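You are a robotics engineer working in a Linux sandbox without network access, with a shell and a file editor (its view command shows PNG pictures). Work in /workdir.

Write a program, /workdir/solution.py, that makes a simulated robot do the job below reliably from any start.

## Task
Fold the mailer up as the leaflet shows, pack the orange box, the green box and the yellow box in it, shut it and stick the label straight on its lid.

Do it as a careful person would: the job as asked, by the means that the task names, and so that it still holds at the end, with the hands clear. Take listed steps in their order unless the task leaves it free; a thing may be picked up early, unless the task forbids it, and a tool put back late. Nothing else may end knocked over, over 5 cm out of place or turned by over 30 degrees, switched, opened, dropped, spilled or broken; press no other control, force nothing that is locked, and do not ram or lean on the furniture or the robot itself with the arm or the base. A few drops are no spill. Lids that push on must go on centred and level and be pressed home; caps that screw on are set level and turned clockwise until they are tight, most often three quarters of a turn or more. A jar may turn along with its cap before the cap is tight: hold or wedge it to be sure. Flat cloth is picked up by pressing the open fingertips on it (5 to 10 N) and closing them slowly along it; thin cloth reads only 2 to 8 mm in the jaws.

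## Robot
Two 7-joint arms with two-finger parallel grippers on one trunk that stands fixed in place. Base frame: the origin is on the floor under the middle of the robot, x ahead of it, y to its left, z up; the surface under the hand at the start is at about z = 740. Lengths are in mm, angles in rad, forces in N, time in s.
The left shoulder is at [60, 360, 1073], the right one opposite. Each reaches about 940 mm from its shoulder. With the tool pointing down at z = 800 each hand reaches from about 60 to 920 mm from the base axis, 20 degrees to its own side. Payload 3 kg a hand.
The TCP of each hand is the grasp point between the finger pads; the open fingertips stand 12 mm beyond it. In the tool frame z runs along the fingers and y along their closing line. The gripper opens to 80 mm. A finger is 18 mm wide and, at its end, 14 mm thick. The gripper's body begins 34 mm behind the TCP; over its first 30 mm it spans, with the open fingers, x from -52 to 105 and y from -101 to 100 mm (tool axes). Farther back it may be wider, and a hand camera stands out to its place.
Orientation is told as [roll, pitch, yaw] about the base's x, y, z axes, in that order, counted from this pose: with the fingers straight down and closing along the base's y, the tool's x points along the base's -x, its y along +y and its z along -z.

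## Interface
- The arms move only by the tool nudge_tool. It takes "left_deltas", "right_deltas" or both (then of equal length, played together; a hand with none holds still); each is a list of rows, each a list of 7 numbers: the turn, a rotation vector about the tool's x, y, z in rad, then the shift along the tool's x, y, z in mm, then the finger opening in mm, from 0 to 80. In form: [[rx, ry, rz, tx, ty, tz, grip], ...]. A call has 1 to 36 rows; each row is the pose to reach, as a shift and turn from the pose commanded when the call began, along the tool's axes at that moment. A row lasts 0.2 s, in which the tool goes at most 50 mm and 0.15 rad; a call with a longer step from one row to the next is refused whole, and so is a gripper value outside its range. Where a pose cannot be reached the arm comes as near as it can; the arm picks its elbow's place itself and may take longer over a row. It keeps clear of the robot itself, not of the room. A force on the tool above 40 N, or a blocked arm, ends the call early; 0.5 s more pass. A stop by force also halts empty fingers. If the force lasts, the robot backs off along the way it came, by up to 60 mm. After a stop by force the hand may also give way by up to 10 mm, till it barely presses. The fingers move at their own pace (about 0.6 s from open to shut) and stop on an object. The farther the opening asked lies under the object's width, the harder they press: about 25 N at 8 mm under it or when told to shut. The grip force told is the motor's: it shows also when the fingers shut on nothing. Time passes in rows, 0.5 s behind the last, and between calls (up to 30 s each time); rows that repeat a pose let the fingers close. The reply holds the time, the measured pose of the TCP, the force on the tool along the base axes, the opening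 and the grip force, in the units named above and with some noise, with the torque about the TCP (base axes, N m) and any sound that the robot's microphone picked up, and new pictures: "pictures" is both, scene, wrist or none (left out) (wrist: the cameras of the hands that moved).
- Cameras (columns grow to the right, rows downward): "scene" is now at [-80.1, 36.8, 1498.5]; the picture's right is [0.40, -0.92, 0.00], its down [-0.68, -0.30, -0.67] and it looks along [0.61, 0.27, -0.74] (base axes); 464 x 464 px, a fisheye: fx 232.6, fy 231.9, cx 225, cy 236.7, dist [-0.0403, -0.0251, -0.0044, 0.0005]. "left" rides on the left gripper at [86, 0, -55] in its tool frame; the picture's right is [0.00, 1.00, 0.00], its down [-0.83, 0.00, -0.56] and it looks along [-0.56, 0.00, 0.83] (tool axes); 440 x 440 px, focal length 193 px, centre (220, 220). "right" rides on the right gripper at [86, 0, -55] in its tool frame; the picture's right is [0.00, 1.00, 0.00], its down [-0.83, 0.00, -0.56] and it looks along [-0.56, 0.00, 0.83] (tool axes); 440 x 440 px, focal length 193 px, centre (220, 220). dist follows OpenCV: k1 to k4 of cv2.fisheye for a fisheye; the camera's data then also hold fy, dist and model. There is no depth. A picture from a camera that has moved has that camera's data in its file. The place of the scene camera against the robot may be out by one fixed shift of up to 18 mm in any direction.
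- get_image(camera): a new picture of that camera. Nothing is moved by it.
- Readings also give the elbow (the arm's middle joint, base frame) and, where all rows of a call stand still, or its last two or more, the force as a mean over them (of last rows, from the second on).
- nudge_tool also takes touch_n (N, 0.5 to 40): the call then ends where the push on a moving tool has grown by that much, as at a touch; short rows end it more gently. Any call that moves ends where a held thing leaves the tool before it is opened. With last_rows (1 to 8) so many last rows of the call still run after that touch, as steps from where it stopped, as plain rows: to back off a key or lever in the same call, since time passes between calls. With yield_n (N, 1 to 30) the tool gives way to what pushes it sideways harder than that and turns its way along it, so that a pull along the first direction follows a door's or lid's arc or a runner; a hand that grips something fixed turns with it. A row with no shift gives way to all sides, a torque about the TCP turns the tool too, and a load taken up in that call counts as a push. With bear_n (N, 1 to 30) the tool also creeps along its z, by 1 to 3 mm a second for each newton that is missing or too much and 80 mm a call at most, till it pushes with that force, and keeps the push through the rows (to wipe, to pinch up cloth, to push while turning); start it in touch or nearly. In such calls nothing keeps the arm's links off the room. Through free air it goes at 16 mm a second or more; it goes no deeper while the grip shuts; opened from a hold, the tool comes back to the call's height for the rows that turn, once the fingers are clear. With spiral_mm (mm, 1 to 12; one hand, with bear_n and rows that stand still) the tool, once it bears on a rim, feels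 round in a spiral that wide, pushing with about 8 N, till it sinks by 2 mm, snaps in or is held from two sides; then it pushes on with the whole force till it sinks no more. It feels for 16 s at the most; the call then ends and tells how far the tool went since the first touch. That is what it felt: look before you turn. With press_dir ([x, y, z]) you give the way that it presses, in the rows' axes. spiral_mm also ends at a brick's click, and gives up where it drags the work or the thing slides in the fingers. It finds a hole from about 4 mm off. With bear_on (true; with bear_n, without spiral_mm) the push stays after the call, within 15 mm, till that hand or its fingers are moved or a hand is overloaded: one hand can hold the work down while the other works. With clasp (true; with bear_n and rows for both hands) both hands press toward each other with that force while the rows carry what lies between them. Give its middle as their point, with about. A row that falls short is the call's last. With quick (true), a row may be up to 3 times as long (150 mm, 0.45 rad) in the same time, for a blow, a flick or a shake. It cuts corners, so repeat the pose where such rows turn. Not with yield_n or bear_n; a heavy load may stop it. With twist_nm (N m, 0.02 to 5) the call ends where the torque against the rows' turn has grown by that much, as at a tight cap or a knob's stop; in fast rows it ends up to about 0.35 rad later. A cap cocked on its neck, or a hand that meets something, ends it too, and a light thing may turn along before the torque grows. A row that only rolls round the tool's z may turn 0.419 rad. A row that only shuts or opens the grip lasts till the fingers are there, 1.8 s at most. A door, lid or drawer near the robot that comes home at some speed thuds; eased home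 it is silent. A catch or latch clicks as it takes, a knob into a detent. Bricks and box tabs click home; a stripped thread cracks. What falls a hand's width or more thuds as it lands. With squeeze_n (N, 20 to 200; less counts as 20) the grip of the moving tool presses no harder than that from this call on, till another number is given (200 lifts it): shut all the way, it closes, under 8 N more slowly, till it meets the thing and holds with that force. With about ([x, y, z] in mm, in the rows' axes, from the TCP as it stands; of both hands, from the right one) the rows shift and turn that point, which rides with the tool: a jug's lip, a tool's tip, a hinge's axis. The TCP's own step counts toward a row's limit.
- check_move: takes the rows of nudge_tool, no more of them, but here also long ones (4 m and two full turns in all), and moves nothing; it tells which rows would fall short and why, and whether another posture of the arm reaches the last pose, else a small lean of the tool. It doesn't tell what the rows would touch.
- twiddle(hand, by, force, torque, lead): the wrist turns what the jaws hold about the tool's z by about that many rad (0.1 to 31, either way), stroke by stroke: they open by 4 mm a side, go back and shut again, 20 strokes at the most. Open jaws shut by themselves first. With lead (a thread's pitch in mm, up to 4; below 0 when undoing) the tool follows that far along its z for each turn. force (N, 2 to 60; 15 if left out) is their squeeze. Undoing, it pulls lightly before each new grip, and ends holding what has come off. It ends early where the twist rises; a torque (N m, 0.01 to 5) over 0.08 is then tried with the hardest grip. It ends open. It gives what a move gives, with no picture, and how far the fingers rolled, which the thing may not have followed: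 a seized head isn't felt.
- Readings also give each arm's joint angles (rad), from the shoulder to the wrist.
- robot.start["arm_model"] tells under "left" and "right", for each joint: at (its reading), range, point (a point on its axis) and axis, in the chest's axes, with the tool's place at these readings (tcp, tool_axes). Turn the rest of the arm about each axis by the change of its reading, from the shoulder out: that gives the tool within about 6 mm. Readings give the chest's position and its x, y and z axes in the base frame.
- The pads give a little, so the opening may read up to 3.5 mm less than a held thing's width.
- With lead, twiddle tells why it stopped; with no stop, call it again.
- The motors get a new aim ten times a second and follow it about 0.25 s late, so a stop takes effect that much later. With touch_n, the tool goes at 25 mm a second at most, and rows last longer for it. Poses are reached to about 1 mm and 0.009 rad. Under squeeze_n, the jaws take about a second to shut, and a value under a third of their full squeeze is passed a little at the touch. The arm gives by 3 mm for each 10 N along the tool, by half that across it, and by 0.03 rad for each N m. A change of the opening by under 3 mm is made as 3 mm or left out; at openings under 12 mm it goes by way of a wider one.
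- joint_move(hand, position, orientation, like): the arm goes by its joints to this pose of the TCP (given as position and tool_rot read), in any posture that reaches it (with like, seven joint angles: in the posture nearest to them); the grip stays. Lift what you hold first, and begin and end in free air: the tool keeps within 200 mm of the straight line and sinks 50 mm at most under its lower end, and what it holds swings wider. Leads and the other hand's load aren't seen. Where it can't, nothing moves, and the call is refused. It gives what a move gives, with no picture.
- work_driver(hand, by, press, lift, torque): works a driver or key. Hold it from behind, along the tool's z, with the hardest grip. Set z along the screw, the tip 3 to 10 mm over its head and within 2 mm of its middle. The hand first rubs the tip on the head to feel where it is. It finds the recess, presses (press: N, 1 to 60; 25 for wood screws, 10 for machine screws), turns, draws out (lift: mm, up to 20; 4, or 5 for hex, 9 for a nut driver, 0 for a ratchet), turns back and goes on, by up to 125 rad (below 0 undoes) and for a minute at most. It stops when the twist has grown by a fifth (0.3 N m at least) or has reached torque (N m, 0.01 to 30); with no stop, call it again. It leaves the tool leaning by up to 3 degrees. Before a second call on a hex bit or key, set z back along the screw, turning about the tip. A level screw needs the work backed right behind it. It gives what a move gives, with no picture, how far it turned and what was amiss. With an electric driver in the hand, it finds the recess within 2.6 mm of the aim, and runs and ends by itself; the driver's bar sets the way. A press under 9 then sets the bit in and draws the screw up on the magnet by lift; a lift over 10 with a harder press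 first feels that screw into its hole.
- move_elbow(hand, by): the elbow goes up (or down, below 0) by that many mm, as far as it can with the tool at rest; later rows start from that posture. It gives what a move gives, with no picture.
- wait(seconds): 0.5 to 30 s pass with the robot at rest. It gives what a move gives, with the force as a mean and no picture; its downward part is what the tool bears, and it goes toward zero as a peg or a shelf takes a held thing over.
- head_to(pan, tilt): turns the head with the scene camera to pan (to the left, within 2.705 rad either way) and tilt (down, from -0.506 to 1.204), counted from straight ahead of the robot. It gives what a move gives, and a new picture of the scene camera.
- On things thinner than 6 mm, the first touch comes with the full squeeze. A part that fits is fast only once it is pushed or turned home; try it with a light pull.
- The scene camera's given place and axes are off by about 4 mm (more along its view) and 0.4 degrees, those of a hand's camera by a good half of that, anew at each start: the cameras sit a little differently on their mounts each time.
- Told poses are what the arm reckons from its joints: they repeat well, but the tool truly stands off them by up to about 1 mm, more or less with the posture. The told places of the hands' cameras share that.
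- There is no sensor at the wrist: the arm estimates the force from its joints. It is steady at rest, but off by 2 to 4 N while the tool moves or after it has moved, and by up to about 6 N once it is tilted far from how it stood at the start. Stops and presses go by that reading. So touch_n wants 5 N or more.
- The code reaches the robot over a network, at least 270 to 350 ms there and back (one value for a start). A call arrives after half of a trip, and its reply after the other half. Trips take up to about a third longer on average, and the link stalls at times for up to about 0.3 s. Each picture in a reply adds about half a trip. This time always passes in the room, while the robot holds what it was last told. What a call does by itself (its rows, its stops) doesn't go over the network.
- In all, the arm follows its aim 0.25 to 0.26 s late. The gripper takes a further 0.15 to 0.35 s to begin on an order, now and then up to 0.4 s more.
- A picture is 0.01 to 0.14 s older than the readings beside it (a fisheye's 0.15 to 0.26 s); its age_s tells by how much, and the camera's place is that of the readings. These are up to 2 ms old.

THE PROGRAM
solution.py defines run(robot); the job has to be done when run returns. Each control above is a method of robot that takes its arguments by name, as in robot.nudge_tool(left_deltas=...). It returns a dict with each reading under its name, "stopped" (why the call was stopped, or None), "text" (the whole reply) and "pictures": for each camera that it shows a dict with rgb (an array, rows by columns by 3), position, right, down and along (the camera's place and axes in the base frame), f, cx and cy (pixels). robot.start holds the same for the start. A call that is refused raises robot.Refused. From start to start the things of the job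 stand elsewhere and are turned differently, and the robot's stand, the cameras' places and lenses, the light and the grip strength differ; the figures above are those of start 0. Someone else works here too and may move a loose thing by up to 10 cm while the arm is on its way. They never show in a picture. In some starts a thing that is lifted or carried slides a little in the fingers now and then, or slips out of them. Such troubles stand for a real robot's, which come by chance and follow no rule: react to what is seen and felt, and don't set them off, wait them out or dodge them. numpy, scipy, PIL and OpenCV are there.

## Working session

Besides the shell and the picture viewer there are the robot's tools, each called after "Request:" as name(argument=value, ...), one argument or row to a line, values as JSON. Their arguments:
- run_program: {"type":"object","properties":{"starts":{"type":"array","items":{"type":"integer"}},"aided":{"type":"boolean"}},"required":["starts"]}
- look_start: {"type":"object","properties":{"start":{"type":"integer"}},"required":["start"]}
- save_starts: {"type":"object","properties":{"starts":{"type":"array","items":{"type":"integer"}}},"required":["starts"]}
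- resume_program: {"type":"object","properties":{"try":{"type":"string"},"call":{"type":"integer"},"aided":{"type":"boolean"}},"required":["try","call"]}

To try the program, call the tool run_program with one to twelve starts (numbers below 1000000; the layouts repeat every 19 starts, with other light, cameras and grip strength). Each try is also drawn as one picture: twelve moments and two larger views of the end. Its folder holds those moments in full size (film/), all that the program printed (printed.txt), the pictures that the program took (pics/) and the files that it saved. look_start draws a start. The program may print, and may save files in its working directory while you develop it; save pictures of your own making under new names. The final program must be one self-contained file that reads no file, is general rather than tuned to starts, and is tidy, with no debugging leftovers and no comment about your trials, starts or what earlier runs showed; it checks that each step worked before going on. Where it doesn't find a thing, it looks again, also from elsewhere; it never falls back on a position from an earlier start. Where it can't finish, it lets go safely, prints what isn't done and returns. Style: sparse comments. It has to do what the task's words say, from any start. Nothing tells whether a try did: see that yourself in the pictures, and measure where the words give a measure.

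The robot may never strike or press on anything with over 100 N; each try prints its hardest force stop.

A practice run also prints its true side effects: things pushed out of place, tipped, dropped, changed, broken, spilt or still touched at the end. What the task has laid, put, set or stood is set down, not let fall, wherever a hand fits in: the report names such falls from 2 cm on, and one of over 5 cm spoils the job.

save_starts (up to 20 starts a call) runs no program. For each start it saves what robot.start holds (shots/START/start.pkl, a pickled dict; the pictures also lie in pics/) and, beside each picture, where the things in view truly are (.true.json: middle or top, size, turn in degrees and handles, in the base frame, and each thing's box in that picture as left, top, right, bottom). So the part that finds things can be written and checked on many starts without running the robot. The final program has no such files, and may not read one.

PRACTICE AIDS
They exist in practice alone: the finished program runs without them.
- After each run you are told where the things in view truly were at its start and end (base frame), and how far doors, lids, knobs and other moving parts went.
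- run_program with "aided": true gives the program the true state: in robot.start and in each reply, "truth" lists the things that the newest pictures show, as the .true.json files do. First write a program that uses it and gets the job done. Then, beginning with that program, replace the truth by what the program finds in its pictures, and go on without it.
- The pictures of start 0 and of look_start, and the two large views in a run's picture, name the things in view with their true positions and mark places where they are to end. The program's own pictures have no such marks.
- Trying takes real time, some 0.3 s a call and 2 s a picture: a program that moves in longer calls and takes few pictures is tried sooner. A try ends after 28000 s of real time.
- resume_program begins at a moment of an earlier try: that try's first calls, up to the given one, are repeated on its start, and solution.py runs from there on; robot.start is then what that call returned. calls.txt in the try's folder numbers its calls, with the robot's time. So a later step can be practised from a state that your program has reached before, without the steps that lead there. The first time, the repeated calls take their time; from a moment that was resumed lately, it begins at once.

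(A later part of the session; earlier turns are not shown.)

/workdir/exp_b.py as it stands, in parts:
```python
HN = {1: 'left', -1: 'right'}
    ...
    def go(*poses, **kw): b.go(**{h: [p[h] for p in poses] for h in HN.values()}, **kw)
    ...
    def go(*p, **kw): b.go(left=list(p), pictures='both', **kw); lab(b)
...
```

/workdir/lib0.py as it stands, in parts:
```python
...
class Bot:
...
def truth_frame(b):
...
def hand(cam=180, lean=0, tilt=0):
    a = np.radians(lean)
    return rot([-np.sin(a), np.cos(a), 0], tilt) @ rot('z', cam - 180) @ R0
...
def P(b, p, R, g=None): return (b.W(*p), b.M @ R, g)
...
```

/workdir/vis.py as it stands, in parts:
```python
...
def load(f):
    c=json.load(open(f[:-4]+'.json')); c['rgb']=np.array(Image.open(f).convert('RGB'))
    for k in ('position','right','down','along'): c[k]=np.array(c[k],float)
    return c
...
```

```bash
cd /workdir && cat kin.py vis.py mock.py t.sh t1.py last.sh lg.sh mont.py
```

```text
"""offline model: arms, hands, mailer"""
import numpy as np, pickle, cv2
from scipy.spatial.transform import Rotation as Rot
from scipy.spatial import ConvexHull
from lib0 import rot, R0
np.set_printoptions(precision=2, suppress=True, linewidth=200)
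AM = pickle.load(open('/workdir/shots/0/start.pkl','rb'))['arm_model']
CH = np.array([0,0,1073.])
def rv(a,t):
    K=np.array([[0,-a[2],a[1]],[a[2],0,-a[0]],[-a[1],a[0],0]]); return np.eye(3)+np.sin(t)*K+(1-np.cos(t))*K@K
class Arm:
    def __init__(s,h):
        m=AM[h]; s.h=h; s.at=np.array(m['at']); s.rng=np.array(m['range']); s.pt=np.array(m['point'])+CH
        s.ax=np.array(m['axis']); s.ax/=np.linalg.norm(s.ax,axis=1)[:,None]; s.tcp=np.array(m['tcp'])+CH; s.R=np.array(m['tool_axes']).T
    def fk(s,q):
        R=np.eye(3); t=np.zeros(3); P=[];A=[]
        for i in range(7):
            P.append(R@s.pt[i]+t); A.append(R@s.ax[i])
            Q=rv(s.ax[i],q[i]-s.at[i]); t=t+R@(s.pt[i]-Q@s.pt[i]); R=R@Q
        return R@s.tcp+t,R@s.R,np.array(P),np.array(A)
    def ik(s,p,R,q=None,it=60):
        q=(s.at if q is None else q).copy(); mid=s.rng.mean(1); half=(s.rng[:,1]-s.rng[:,0])/2
        for k in range(it):
            p1,R1,P,A=s.fk(q)
            e=np.r_[(p-p1)/300,Rot.from_matrix(R@R1.T).as_rotvec()]
            J=np.vstack([np.cross(A,p1-P).T/300,A.T])
            u=(q-mid)/half; g=-u**7*0.3-0.01*u
            if k>it-12: g*=0
            Jp=J.T@np.linalg.inv(J@J.T+1e-4*np.eye(6))
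            dq=Jp@e+(np.eye(7)-Jp@J)@g
            dq*=min(1,0.3/(np.abs(dq).max()+1e-9))
            q=np.clip(q+dq,s.rng[:,0],s.rng[:,1])
        p1,R1,P,A=s.fk(q)
        err=np.linalg.norm(p-p1)+300*np.linalg.norm(Rot.from_matrix(R@R1.T).as_rotvec())
        return q,err,np.minimum(q-s.rng[:,0],s.rng[:,1]-q)
    def follow(s,p,R,q=None,n=8):
        q=s.at if q is None else q
        p0,Ra,_,_=s.fk(q); r=Rot.from_matrix(Ra.T@R).as_rotvec()
        n=max(1,int(max(np.linalg.norm(r)/0.3,np.linalg.norm(p-p0)/100)))
        for k in range(1,n+1): q,err,mg=s.ik(p0+(p-p0)*k/n,Ra@Rot.from_rotvec(r*k/n).as_matrix(),q,it=60 if k==n else 20)
        return q,err,mg
ARM={h:Arm(h) for h in ('left','right')}
class Cvx:
    def __init__(s,name,V,col=(200,200,200)):
        s.name=name; s.V=np.array(V,float); s.col=col; s._h=None
    def moved(s,p,R):
        c=Cvx(s.name,s.V@R.T+p,s.col); c._h=s.faces(); return c
    def faces(s):
        if s._h is None: s._h=ConvexHull(s.V).simplices
        return s._h
def gjk(A,B):
    """signed-ish distance between convex point sets (negative: rough depth)"""
    v=A.mean(0)-B.mean(0); S=[]
    for _ in range(40):
        w=A[np.argmin(A@v)]-B[np.argmax(B@v)]
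        if S and v@v-v@w<1e-4*np.linalg.norm(v)+1e-9: return np.linalg.norm(v)
        S.append(w); v,S=closest(S)
        if v@v<1e-8: break
    else: return np.linalg.norm(v)
    D=(A[:,None]-B[None]).reshape(-1,3)
    return ConvexHull(D).equations[:,3].max()
def closest(S):
    import itertools
    best=None; n=len(S)
    for k in range(n):
        for c in itertools.combinations(range(n-1),k):
            T=np.array([S[i] for i in c]+[S[-1]])
            if k==0: v=T[0]
            else:
                E=T[:-1]-T[-1]; G=E@E.T
                if abs(np.linalg.det(G))<1e-9: continue
                l=np.linalg.solve(G,-E@T[-1])
                if l.min()<0 or l.sum()>1: continue
                v=T[-1]+l@E
            if best is None or v@v<best[0]@best[0]-1e-12: best=(v,list(T))
    return best
def box(x,y,z): return [[a,b,c] for a in x for b in y for c in z]
def cyl(a,b,r,n=10):
    a=np.array(a,float);b=np.array(b,float); d=(b-a)/np.linalg.norm(b-a); u=np.cross(d,[0.3,0.5,0.81]); u/=np.linalg.norm(u); v=np.cross(d,u)
    return [c+r*(np.cos(t)*u+np.sin(t)*v) for c in (a,b) for t in np.arange(n)*2*np.pi/n]
def hand_parts(h,w):
    m=1 if h=='right' else -1; P=[]
    for s in (1,-1):
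        P.append(Cvx('fing'+'+-'[s<0],box((-9,9),(s*w/2,s*(w/2+14)),(12,))+box((-10.5,10.5),(s*w/2,s*(w/2+26)),(-26,-36)),(60,60,60)))
    P.append(Cvx('body',box((-19,19),(-96,96),(-34,))+box((-22,22),(-102,102),(-45,))+box((-27,27),(-102,102),(-100,))+box((-32,32),(-45,45),(-90,-105))))
    P.append(Cvx('block',box((-53,-25),(-17,17),(-44,-82)),(30,30,30)))
    P.append(Cvx('cam',np.array(box((-13,13),(-13,13),(-13,13)))@rot('y',-34).T+[91,0,-63],(30,30,30)))
    P.append(Cvx('stalk',cyl((30,0,-92),(91,0,-63),5,6),(30,30,30)))
    P.append(Cvx('l7',cyl((0,0,-100),(0,0,-155),46)))
    P.append(Cvx('grip7',box((-30,30),(-92,92),(-108,-145))))
    P.append(Cvx('l6',cyl((0,0,-155),(0,0,-290),50)))
    return P
def arm_parts(h,p,R,w,q=None):
    P=[c.moved(p,R) for c in hand_parts(h,w)]
    if q is not None:
        _,_,J,A=ARM[h].fk(q); sg=1 if h=='right' else -1
        P.append(Cvx('wrist',cyl(J[5]-50*A[5],J[5]+50*A[5],52)+cyl(p-207*R[:,2]-45*A[5],p-207*R[:,2]+45*A[5],45)))
        fa=A[4]*sg; e=J[5]-384*fa
        P.append(Cvx('fore',cyl(e,J[5]-230*fa,62)))
        P.append(Cvx('fore2',cyl(J[5]-230*fa,J[5]-229*fa,60)+cyl(J[5]+sg*50*A[5],J[5]+sg*130*A[5],48)))
        P.append(Cvx('elbow',cyl(J[3]-100*A[3],J[3]+100*A[3],62)))
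        P.append(Cvx('upper',cyl(J[1],J[2],65)))
    for c in P:
        if c.col==(200,200,200): c.col=(230,190,170) if h=='left' else (170,200,235)
    return P
def sym(P): return P+[(x,-y) for x,y in P[::-1]]
def mir(P): return [(x,-y) for x,y in P]
def mx(P): return [(-x,y) for x,y in P]
EAR=[(63.5,95),(132,95),(130,126),(117,151),(66,151),(63.5,148)]
WING=[(138,87.5),(143,105),(155,123),(170,137),(187,150),(224,150),(246,87.5)]
PAN={'base':(None,None,None,sym([(-61.5,98.5),(61.5,98.5)])),
 'F':('base',(-61.5,0),(0,1),sym([(-134.5,95),(-61.5,95)])),
 'B':('base',(61.5,0),(0,-1),sym([(61.5,95),(134.5,95)])),
 'lid':('B',(134.5,0),(0,-1),sym([(134.5,87.5),(254,87.5)])),
 'tuck':('lid',(254,0),(0,-1),sym([(254,81.5),(302,81.5),(315,76),(320,64)]))}
for n,s in (('l',1),('r',-1)):
    f=(lambda P:P) if s>0 else mir
    PAN[n+'FE']=('F',(0,95*s),(s,0),f(mx(EAR))); PAN[n+'BE']=('B',(0,95*s),(s,0),f(EAR))
    PAN[n+'O']=('base',(0,98.5*s),(s,0),f([(-62.3,98.5),(62.3,98.5),(62.3,171.4),(-62.3,171.4)]))
    PAN[n+'T']=(n+'O',(0,171.4*s),(s,0),f([(-58.5,171.4),(58.5,171.4),(58.5,178.2),(-58.5,178.2)]))
    PAN[n+'I']=(n+'T',(0,178.2*s),(s,0),f([(-58.3,178.2),(58.3,178.2),(55,248),(-55,248)]))
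    PAN[n+'W']=('lid',(0,87.5*s),(s,0),f(WING))
def frames(ang):
    T={}
    for n,(par,pv,ax,poly) in PAN.items():
        if par is None: T[n]=(np.zeros(3),np.eye(3)); continue
        t,R=T[par]; Q=rot([*ax,0],ang.get(n,0)); c=np.array([*pv,1.5])
        T[n]=(t+R@(c-Q@c),R@Q)
    return T
def mailer_parts(ang,O=np.zeros(3),M=np.eye(3)):
    T=frames(ang)
    return [Cvx(n,[[x,y,z] for x,y in PAN[n][3] for z in (0,3)],(170,130,80)).moved(O+M@T[n][0],M@T[n][1]) for n in PAN]
def near(A,B,lim=10,skip=()):
    out=[]
    for a in A:
        la,ha=a.V.min(0),a.V.max(0)
        for b in B:
            if (a.name,b.name) in skip: continue
            if np.linalg.norm(np.maximum(0,np.maximum(la-b.V.max(0),b.V.min(0)-ha)))>lim: continue
            d=gjk(a.V,b.V)
            if d<lim: out.append((round(d,1),a.name,b.name))
    return sorted(out)
def render(parts,centre,az,el,scale=1.0,size=(500,500),text=''):
    d=-np.array([np.cos(np.radians(el))*np.cos(np.radians(az)),np.cos(np.radians(el))*np.sin(np.radians(az)),np.sin(np.radians(el))])
    r=np.array([-np.sin(np.radians(az)),np.cos(np.radians(az)),0]); dn=np.cross(d,r)
    W,H=size; im=np.full((H,W,3),255,np.uint8); Z=np.full((H,W),1e9); I=np.full((H,W),-1)
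    for k,c in enumerate(parts):
        U=(c.V-centre)@np.array([r,dn,d]).T*scale+[W/2,H/2,0]
        for f in c.faces():
            T=U[f]; n=np.cross(T[1]-T[0],T[2]-T[0])
            if abs(n[2])<1e-6: continue
            x0,y0=np.maximum(np.floor(T[:,:2].min(0)),0).astype(int); x1,y1=np.minimum(np.ceil(T[:,:2].max(0))+1,[W,H]).astype(int)
            if x1<=x0 or y1<=y0: continue
            m=np.zeros((y1-y0,x1-x0),np.uint8); cv2.fillConvexPoly(m,np.round((T[:,:2]-[x0,y0])*16).astype(np.int32),1,shift=4)
            yy,xx=np.nonzero(m); yy+=y0; xx+=x0
            z=np.clip(T[0,2]-(n[0]*(xx-T[0,0])+n[1]*(yy-T[0,1]))/n[2],T[:,2].min(),T[:,2].max()); ok=z<Z[yy,xx]; yy,xx=yy[ok],xx[ok]
            n/=np.linalg.norm(n); n*=-np.sign(n[2]); Z[yy,xx]=z[ok]; I[yy,xx]=k; im[yy,xx]=np.array(c.col)*(0.7+0.3*n@[-0.4,-0.6,-0.7])
    im[1:][I[1:]!=I[:-1]]=0; im[:,1:][I[:,1:]!=I[:,:-1]]=0
    cv2.putText(im,text,(4,14),0,0.5,(200,0,0),1)
    return im
import numpy as np, cv2, json, glob, pickle
from PIL import Image
def load(f):
    c=json.load(open(f[:-4]+'.json')); c['rgb']=np.array(Image.open(f).convert('RGB'))
    for k in ('position','right','down','along'): c[k]=np.array(c[k],float)
    return c
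def project(c,P):
    d=np.asarray(P,float)-c['position']
    x,y,z=d@c['right'],d@c['down'],d@c['along']
    if c.get('model')=='fisheye':
        r=np.hypot(x,y); th=np.arctan2(r,z); k=c['dist']
        td=th*(1+k[0]*th**2+k[1]*th**4+k[2]*th**6+k[3]*th**8)/np.maximum(r,1e-9)
        return np.stack([c['cx']+c['f']*x*td,c['cy']+c['fy']*y*td],-1)
    z=np.where(z>1,z,np.nan)
    return np.stack([c['cx']+c['f']*x/z,c['cy']+c['f']*y/z],-1)
def ortho(c,o,ex,ey,xr,yr,s):
    xs=np.arange(xr[0],xr[1],1/s); ys=np.arange(yr[0],yr[1],1/s)
    P=np.array(o,float)+xs[None,:,None]*np.array(ex)+ys[:,None,None]*np.array(ey)
    uv=np.nan_to_num(project(c,P),nan=-10).astype(np.float32)-0.5
    return cv2.remap(c['rgb'],uv[...,0],uv[...,1],cv2.INTER_CUBIC)
def grid(im,xr,yr,s,st=20):
    im=im.copy(); ov=im.copy()
    for x in range(int(np.ceil(xr[0]/st)*st),xr[1],st):
        u=int(round((x-xr[0])*s)); cv2.line(ov,(u,0),(u,im.shape[0]),(0,255,255),1); cv2.putText(im,str(x),(u+2,12),0,0.4,(255,0,0),1)
    for y in range(int(np.ceil(yr[0]/st)*st),yr[1],st):
        v=int(round((y-yr[0])*s)); cv2.line(ov,(0,v),(im.shape[1],v),(0,255,255),1); cv2.putText(im,str(y),(0,v-2),0,0.4,(255,0,0),1)
    return cv2.addWeighted(im,0.8,ov,0.2,0)
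"""dry run of a program against the offline model"""
import sys, importlib.util
from kin import *
from PIL import Image
class Mock:
    class Refused(Exception): pass
    is_mock=True
    def __init__(s,start=0,every=2):
        s.start=pickle.load(open(f'/workdir/shots/{start}/start.pkl','rb')); s.q={};s.P={};s.w={}
        for h in ARM:
            s.q[h]=np.array(s.start[h+'_joint angles']); s.w[h]=80
            s.P[h]=(np.array(s.start[h+'_position']),Rot.from_euler('xyz',s.start[h+'_tool_rot']).as_matrix()@R0)
        import json
        s.start['truth']=list({t['name']:t for c in ('scene','left','right') for t in json.load(open(f'/workdir/shots/{start}/pics/000_{c}.true.json'))['things']}.values())
        s.n=0; s.t=0; s.ang={}; s.O=None; s.M=np.eye(3); s.frames=[]; s.every=every; s.tag=''; s.extra=[]; s.check=True
    def reply(s):
        r={'stopped':None,'text':'','clock':s.t,'pictures':{},'truth':[]}
        for h in ARM:
            r[h+'_position']=list(s.P[h][0]); r[h+'_tool_rot']=list(Rot.from_matrix(s.P[h][1]@R0.T).as_euler('xyz')); r[h+'_width']=s.w[h]; r[h+'_ft_force']=[0,0,0]; r[h+'_joint angles']=list(s.q[h]); r[h+'_grip_force']=0
        return r
    def parts(s):
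        A={h:arm_parts(h,*s.P[h],s.w[h],s.q[h]) for h in ARM}
        return A,(mailer_parts(s.ang,s.O,s.M) if s.O is not None else [])+s.extra
    def nudge_tool(s,left_deltas=None,right_deltas=None,**kw):
        D={h:d for h,d in (('left',left_deltas),('right',right_deltas)) if d is not None}; base=dict(s.P); s.n+=1
        N=len(next(iter(D.values()))); worst={}; ik={h:(0,9,0) for h in D}
        for i in range(N):
            moved=False
            for h,d in D.items():
                p,R=base[h]; new=(p+R@np.array(d[i][3:6]),R@Rot.from_rotvec(d[i][:3]).as_matrix())
                moved|=np.abs(new[0]-s.P[h][0]).max()>0.01 or np.abs(new[1]-s.P[h][1]).max()>1e-4 or s.w[h]!=d[i][6]
                s.P[h]=new; s.w[h]=d[i][6]
                s.q[h],e,m=ARM[h].ik(*new,s.q[h],it=16); ik[h]=(max(ik[h][0],e),min(ik[h][1],m.min()),m.argmin()+1 if m.min()<ik[h][1] else ik[h][2])
            s.t+=0.2
            if not s.check or not moved or (i%s.every and i<N-1): continue
            A,Mp=s.parts(); F=[]
            for h in D:
                F+=[(d,h[0]+a,b) for d,a,b in near(A[h],Mp,getattr(s,"lim",6)) if not a.startswith('fing') or d<-4]
                F+=[(round(c.V[:,2].min()-740,1),h[0]+c.name,'table') for c in A[h] if c.V[:,2].min()<748 and not c.name.startswith('fing')]
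            F+=[(d,'l'+a,'r'+b) for d,a,b in near(A['left'],A['right'],25)]
            for d,a,b in F: worst[a,b]=min(worst.get((a,b),99),float(d))
        msg=[f'{a}/{b}:{d}' for (a,b),d in sorted(worst.items(),key=lambda t:t[1])][:7]+[f'IK {h} err{e:.0f} margin{m:.2f} j{j}' for h,(e,m,j) in ik.items() if e>1 or m<0.15]
        if msg: print(s.n,s.tag,*msg)
        return s.reply()
    def snap(s,text=''):
        A,Mp=s.parts(); s.frames.append((A['left']+A['right']+Mp,f'{s.n} {text or s.tag}',s.O))
    def film(s,f='v/a.png',views=((200,25),),scale=0.9,size=(450,400),cols=4):
        ims=[render(P,O+[0,0,130],az,el,scale,size,t) for P,t,O in s.frames for az,el in views]
        if not ims: return
        while len(ims)%cols: ims.append(ims[0]*0+255)
        Image.fromarray(np.vstack([np.hstack(ims[i:i+cols]) for i in range(0,len(ims),cols)])).save(f)
    def wait(s,**k): return s.reply()
    get_image=head_to=wait
if __name__=='__main__':
    sp=importlib.util.spec_from_file_location('sol','solution.py'); m=importlib.util.module_from_spec(sp); sp.loader.exec_module(m)
    m.L=(lambda *a:None if str(a[0]).startswith(("t=","  ")) else print(*a))
    r=Mock(int(sys.argv[1]) if len(sys.argv)>1 else 0); m.run(r); r.film('v/film.png')
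#!/bin/bash
cd /workdir; (cat lib0.py; sed '/^def run/,$d' exp.py; cat ${1:-t1.py}) > solution.py; python3 -c "import ast;ast.parse(open('solution.py').read())"
def run(robot):
    b = Bot(robot); b.O = np.array([500, 0, 740.]); b.expect()
    def tag(s): robot.tag = s
    park(b); tag('front'); front(b); park(b); tag('wing'); wing(b); park(b); tag('back'); back(b); tag('back2'); back2(b)
    tag('earsR'); ears(b, -1); unhold(b, 1)
    b.go(right=[P(b, (0, -270, 160), hand(90, -90, 30))], left=[P(b, (0, 290, 170), hand(-90, 90, 30))])
    tag('earsL'); hold(b, -1); ears(b, 1); tag('upright'); upright(b); tag('wallL'); walls(b); tag('wallR'); walls2(b); park(b)
    tag('tuck'); pin(b, 1); tuck(b); crease(b, -1); unpin(b, 1)
    tag('close'); pin(b, -1); crease(b, 1); b.go(left=[P(b, (0, 250, 300), hand(90), 60)]); close(b); unpin(b, -1); park(b)
#!/bin/bash
ls -d /workdir/runs/* | sort -V | tail -${1:-1} | head -1
#!/bin/bash
d=${1:-$(./last.sh)}
cut -c1-230 $d/log.txt | sed -e 's/ [lr][IOT]=[0-9.]*//g' -e 's/ [lr][BF]E=[0-9.]*//g'
import sys
from PIL import Image
out=sys.argv[1]; cols=int(sys.argv[2]); size=int(sys.argv[3]); fs=sys.argv[4:]
ims=[Image.open(f).convert('RGB') for f in fs]
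ims=[i.resize((size,int(size*i.height/i.width)),Image.LANCZOS) for i in ims]
h=max(i.height for i in ims)
M=Image.new('RGB',(cols*size,h*((len(ims)+cols-1)//cols)))
for k,i in enumerate(ims): M.paste(i,((k%cols)*size,(k//cols)*h))
M.save(out)
```

```bash
cd /workdir && cat feas2.py sweep.py && ls runs | tail -20 && ls runs/052_start0 runs/052_start0/pics | head -80 && python3 -c "
import json
for t in json.load(open('shots/0/pics/000_scene.true.json'))['things']: print(t)
" && python3 mont.py v/a.png 5 380 shots/{0,1,2,3,4,5,6,7,8,9,10,11,12,13,14,15,16,17,18}/pics/000_scene.png
```

```text
from feas import *
D={}
for k,H in HM.items():
    for h in (75,24,8):
        m=H<h+3; D[k,h]=(edt(~m)-edt(m))*RES if m.any() else H*0+999
K=[k for k in HM if k]
print('   ',*[f'{k[:5]:>5}' for k in K],'|',*[f'{k[:5]:>5}' for k in K])
for s in range(19):
    O=obstacles(s); x=EDGE[s]+100; up={};lo={}
    Y=np.arange(-300,330,5)
    for k in K:
        def cl(names):
            return np.array([min(D[k,h][tuple(np.clip(np.round((Pt-[x+X0,y+Y0])/RES).astype(int),0,[199,279]).T)].min() for n,Pt,h in O if n in names) for y in Y])
        a=cl(['feeder'])<8; b=cl(['boxes','board'])<8
        up[k]=Y[a][0]-5 if a.any() else 330; lo[k]=Y[b][-1]+5 if b.any() else -300
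    ref=lo['front']
    print(f'{s:2} {ref:4}',*[f'{lo[k]-ref:5}' for k in K],'|',*[f'{up[k]-ref:5}' for k in K])
import sys, importlib.util, pickle, warnings
warnings.simplefilter('ignore')
from mock import *
import mock
X0,Y0,RES=-400,-700,5
HM={}
def stamp(H,c,O):
    V=c.V-O
    if V[:,2].min()>130: return
    eq=ConvexHull(V).equations; lo=np.floor((V[:,:2].min(0)-[X0,Y0])/RES).astype(int); hi=np.ceil((V[:,:2].max(0)-[X0,Y0])/RES).astype(int)+1
    x,y=np.meshgrid(X0+RES*np.arange(lo[0],hi[0]),Y0+RES*np.arange(lo[1],hi[1]),indexing='ij')
    d=-(eq[:,0,None,None]*x+eq[:,1,None,None]*y+eq[:,3,None,None])+1.5; nz=eq[:,2]; nz=np.where(np.abs(nz)<1e-6,1e-6,nz)
    z=d/nz[:,None,None]; zl=z[nz<0].max(0); zh=z[nz>0].min(0)
    sl=H[lo[0]:hi[0],lo[1]:hi[1]]; np.minimum(sl,np.where(zl<=zh,zl,999),out=sl)
class M2(Mock):
    def parts(s):
        A,Mp=super().parts(); H=HM.setdefault(s.tag,np.full((200,280),999.))
        for c in A['left']+A['right']+Mp: stamp(H,c,s.O)
        return {'left':[],'right':[]},[]
if __name__=='__main__':
    sp=importlib.util.spec_from_file_location('sol','solution.py'); m=importlib.util.module_from_spec(sp); sp.loader.exec_module(m); m.L=lambda *a:None
    r=M2(0); m.run(r); pickle.dump(HM,open('v/hm.pkl','wb'))
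038_start0
039_start0
040_start0
041_start0
042_start0
043_start0
044_start0
045_start0
046_start0
047_start0
048_start0
049_start0
050_start0
051_start0
052_start0
053_start0
054_start0
055_start0
056_start0
057_start0
runs/052_start0:
calls.txt
film
film.png
log.txt
pics
printed.txt
solution.py

runs/052_start0/pics:
171_scene.json
171_scene.png
172_right.json
172_right.png
173_right.json
173_right.png
174_right.json
174_right.png
175_right.json
175_right.png
179_right.json
179_right.png
182_right.json
182_right.png
183_right.json
183_right.png
184_right.json
184_right.png
188_right.json
188_right.png
191_right.json
191_right.png
192_right.json
192_right.png
193_right.json
193_right.png
197_right.json
197_right.png
201_scene.json
201_scene.png
204_right.json
204_right.png
204_scene.json
204_scene.png
205_right.json
205_right.png
205_scene.json
205_scene.png
206_right.json
206_right.png
206_scene.json
206_scene.png
207_right.json
207_right.png
207_scene.json
207_scene.png
209_right.json
209_right.png
209_scene.json
209_scene.png
211_scene.json
211_scene.png
214_left.json
214_left.png
214_scene.json
214_scene.png
215_left.json
215_left.png
215_scene.json
215_scene.png
216_left.json
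216_left.png
216_scene.json
216_scene.png
217_left.json
217_left.png
217_scene.json
217_scene.png
219_left.json
219_left.png
{'name': 'mailer', 'centre': [523.0, 65.0, 741.0], 'size': [196.0, 123.0, 3.0], 'yaw': -95.0, 'tilt': 0, 'foot_top_z': [740.0, 743.0], 'box': [248, 237, 301, 276]}
{'name': 'orange box', 'centre': [584.0, -273.0, 756.0], 'size': [78.0, 46.0, 16.0], 'yaw': -84.0, 'tilt': 0, 'foot_top_z': [748.0, 764.0], 'box': [341, 259, 359, 274]}
{'name': 'mailer inside', 'top': [527.0, 64.0, 743.0], 'size': [152.0, 96.0], 'yaw': -95.0}
{'name': 'green box', 'centre': [668.0, -269.0, 756.0], 'size': [64.0, 42.0, 16.0], 'yaw': -91.0, 'tilt': 0, 'foot_top_z': [748.0, 764.0], 'box': [343, 245, 356, 258]}
{'name': 'yellow box', 'centre': [752.0, -264.0, 756.0], 'size': [56.0, 36.0, 16.0], 'yaw': -85.0, 'tilt': 0, 'foot_top_z': [748.0, 764.0], 'box': [344, 234, 355, 243]}
{'name': 'label', 'centre': [661.0, 444.0, 815.0], 'size': [76.0, 114.0, 0.0], 'yaw': -91.0, 'tilt': 0, 'foot_top_z': [814.0, 816.0], 'box': [194, 190, 219, 207]}
{'name': 'mailer left back ear', 'centre': [629.0, 179.0, 741.0], 'handles': [[627.0, 201.0, 741.0]], 'moves': 'turns', 'axis': [1.0, -0.08, 0.0], 'pivot': [629.0, 151.0, 741.0], 'now': 0.0, 'shut_open': [90.0, 0.0], 'box': [248, 225, 265, 237]}
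{'name': 'mailer left outer wall', 'centre': [534.0, 199.0, 741.0], 'moves': 'turns', 'axis': [1.0, -0.08, 0.0], 'pivot': [531.0, 163.0, 741.0], 'now': 0.0, 'shut_open': [90.0, 0.0], 'box': [231, 231, 259, 257]}
{'name': 'mailer left wall top', 'centre': [537.0, 239.0, 741.0], 'moves': 'turns', 'axis': [1.0, -0.08, 0.0], 'pivot': [537.0, 235.0, 741.0], 'now': 0.0, 'shut_open': [90.0, 0.0]}
{'name': 'mailer left inner wall', 'centre': [540.0, 278.0, 741.0], 'handles': [[543.0, 306.0, 741.0]], 'moves': 'turns', 'axis': [1.0, -0.08, 0.0], 'pivot': [538.0, 242.0, 741.0], 'now': 0.0, 'shut_open': [90.0, 0.0], 'box': [216, 227, 242, 250]}
{'name': 'mailer left lid wing', 'centre': [726.0, 163.0, 741.0], 'handles': [[740.0, 190.0, 741.0]], 'moves': 'turns', 'axis': [1.0, -0.08, 0.0], 'pivot': [722.0, 136.0, 741.0], 'now': 0.0, 'shut_open': [90.0, 0.0], 'box': [259, 211, 274, 227]}
{'name': 'mailer right inner wall', 'centre': [506.0, -149.0, 741.0], 'handles': [[503.0, -177.0, 741.0]], 'moves': 'turns', 'axis': [-1.0, 0.08, 0.0], 'pivot': [509.0, -113.0, 741.0], 'now': 0.0, 'shut_open': [90.0, 0.0], 'box': [310, 260, 331, 288]}
{'name': 'mailer back wall', 'centre': [621.0, 57.0, 741.0], 'moves': 'turns', 'axis': [-0.08, -1.0, 0.0], 'pivot': [584.0, 60.0, 741.0], 'now': -0.0, 'shut_open': [90.0, 0.0], 'box': [260, 227, 304, 254]}
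{'name': 'service kit board', 'centre': [669.0, -268.0, 744.0], 'size': [130.0, 280.0, 8.0], 'yaw': -87.0, 'tilt': 0, 'foot_top_z': [740.0, 748.0], 'box': [334, 229, 363, 284]}
{'name': 'mailer left front ear', 'centre': [437.0, 195.0, 741.0], 'handles': [[442.0, 216.0, 741.0]], 'moves': 'turns', 'axis': [1.0, -0.08, 0.0], 'pivot': [432.0, 167.0, 741.0], 'now': -0.0, 'shut_open': [90.0, 0.0], 'box': [229, 252, 246, 269]}
{'name': 'mailer right wall top', 'centre': [509.0, -110.0, 741.0], 'moves': 'turns', 'axis': [-1.0, 0.08, 0.0], 'pivot': [509.0, -106.0, 741.0], 'now': 0.0, 'shut_open': [90.0, 0.0]}
```

View /workdir/v/a.png

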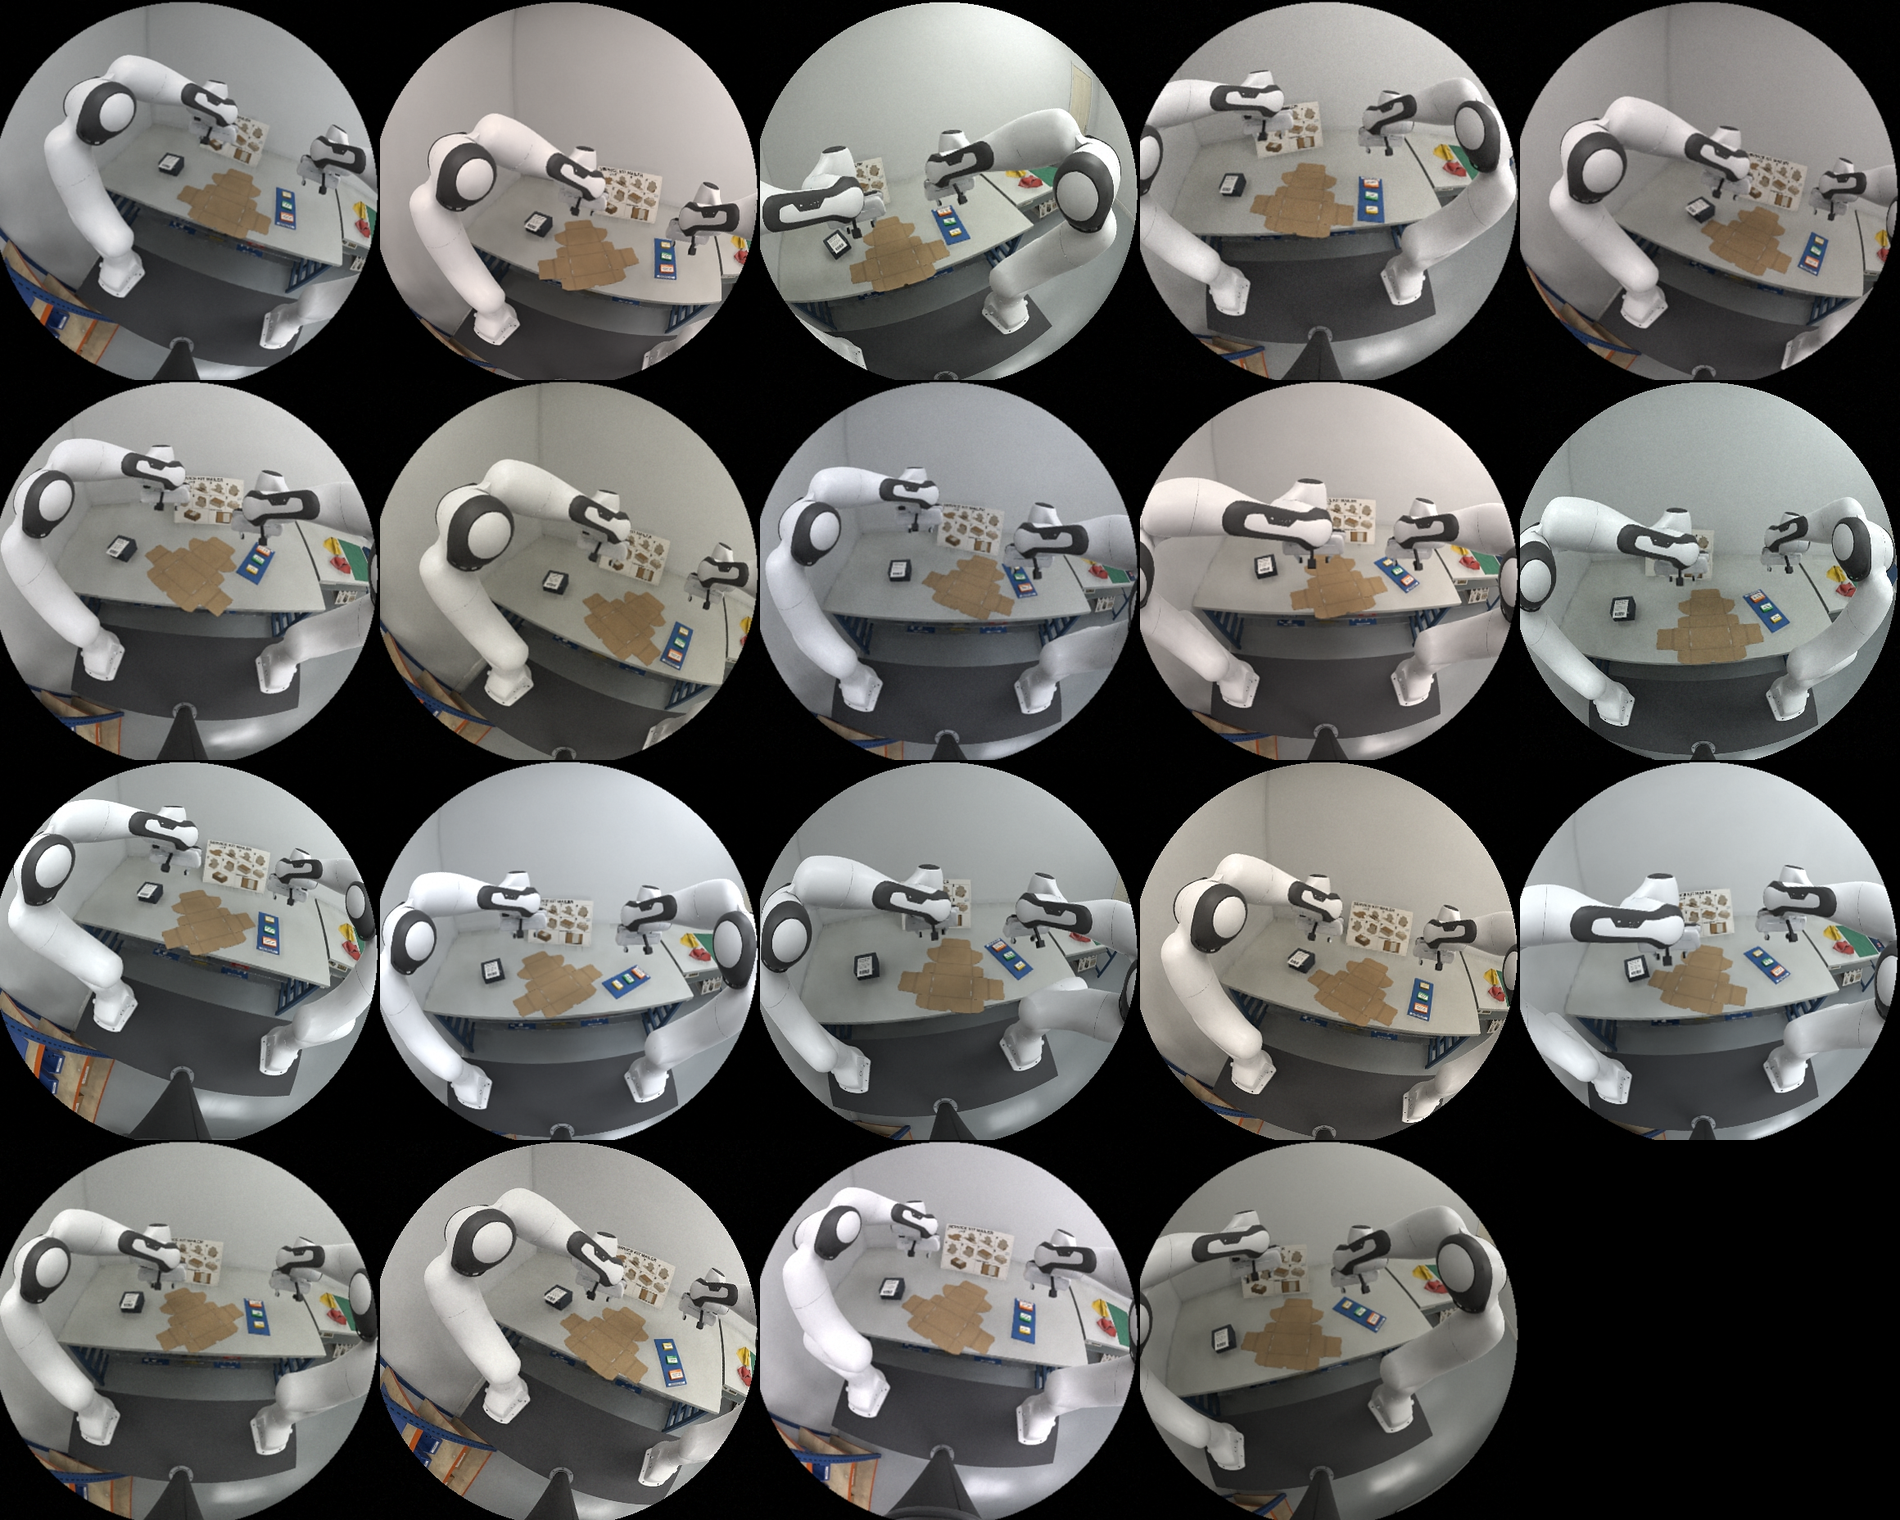

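```bash
cd /workdir && cat > t2.py <<'E'
def run(robot):
    b = Bot(robot); D = []
    def keep(tag, r):
        if not b.mock: D.append(dict(tag=tag, pics=r['pictures'], truth=r['truth'], pose={h: (np.array(r[h + '_position']), np.array(r[h + '_tool_rot']), r[h + '_width']) for h in HN.values()}))
    keep('start', robot.start)
    truth_frame(b); b.M = np.eye(3)
    r = robot.head_to(pan=0.0, tilt=0.9); keep('head', r)
    for tag, f in (('A', lambda k: ((20, 204 * k, 264), hand(90 * k, 90 * k, 12))), ('B', lambda k: ((30, 180 * k, 220), hand(180))), ('C', lambda k: ((60, 190 * k, 240), hand(-90 * k)))):
        r = b.go(**{HN[k]: [P(b, *f(k), 80)] + [(None, None)] * 2 for k in (1, -1)}, pictures='both', step=48, turn=0.155); keep(tag, r)
    pickle.dump(D, open('looks.pkl', 'wb'))
E
./t.sh t2.py && python3 mock.py 9 && python3 mock.py 0
```

```text
3  IK right err0 margin0.14 j7
```

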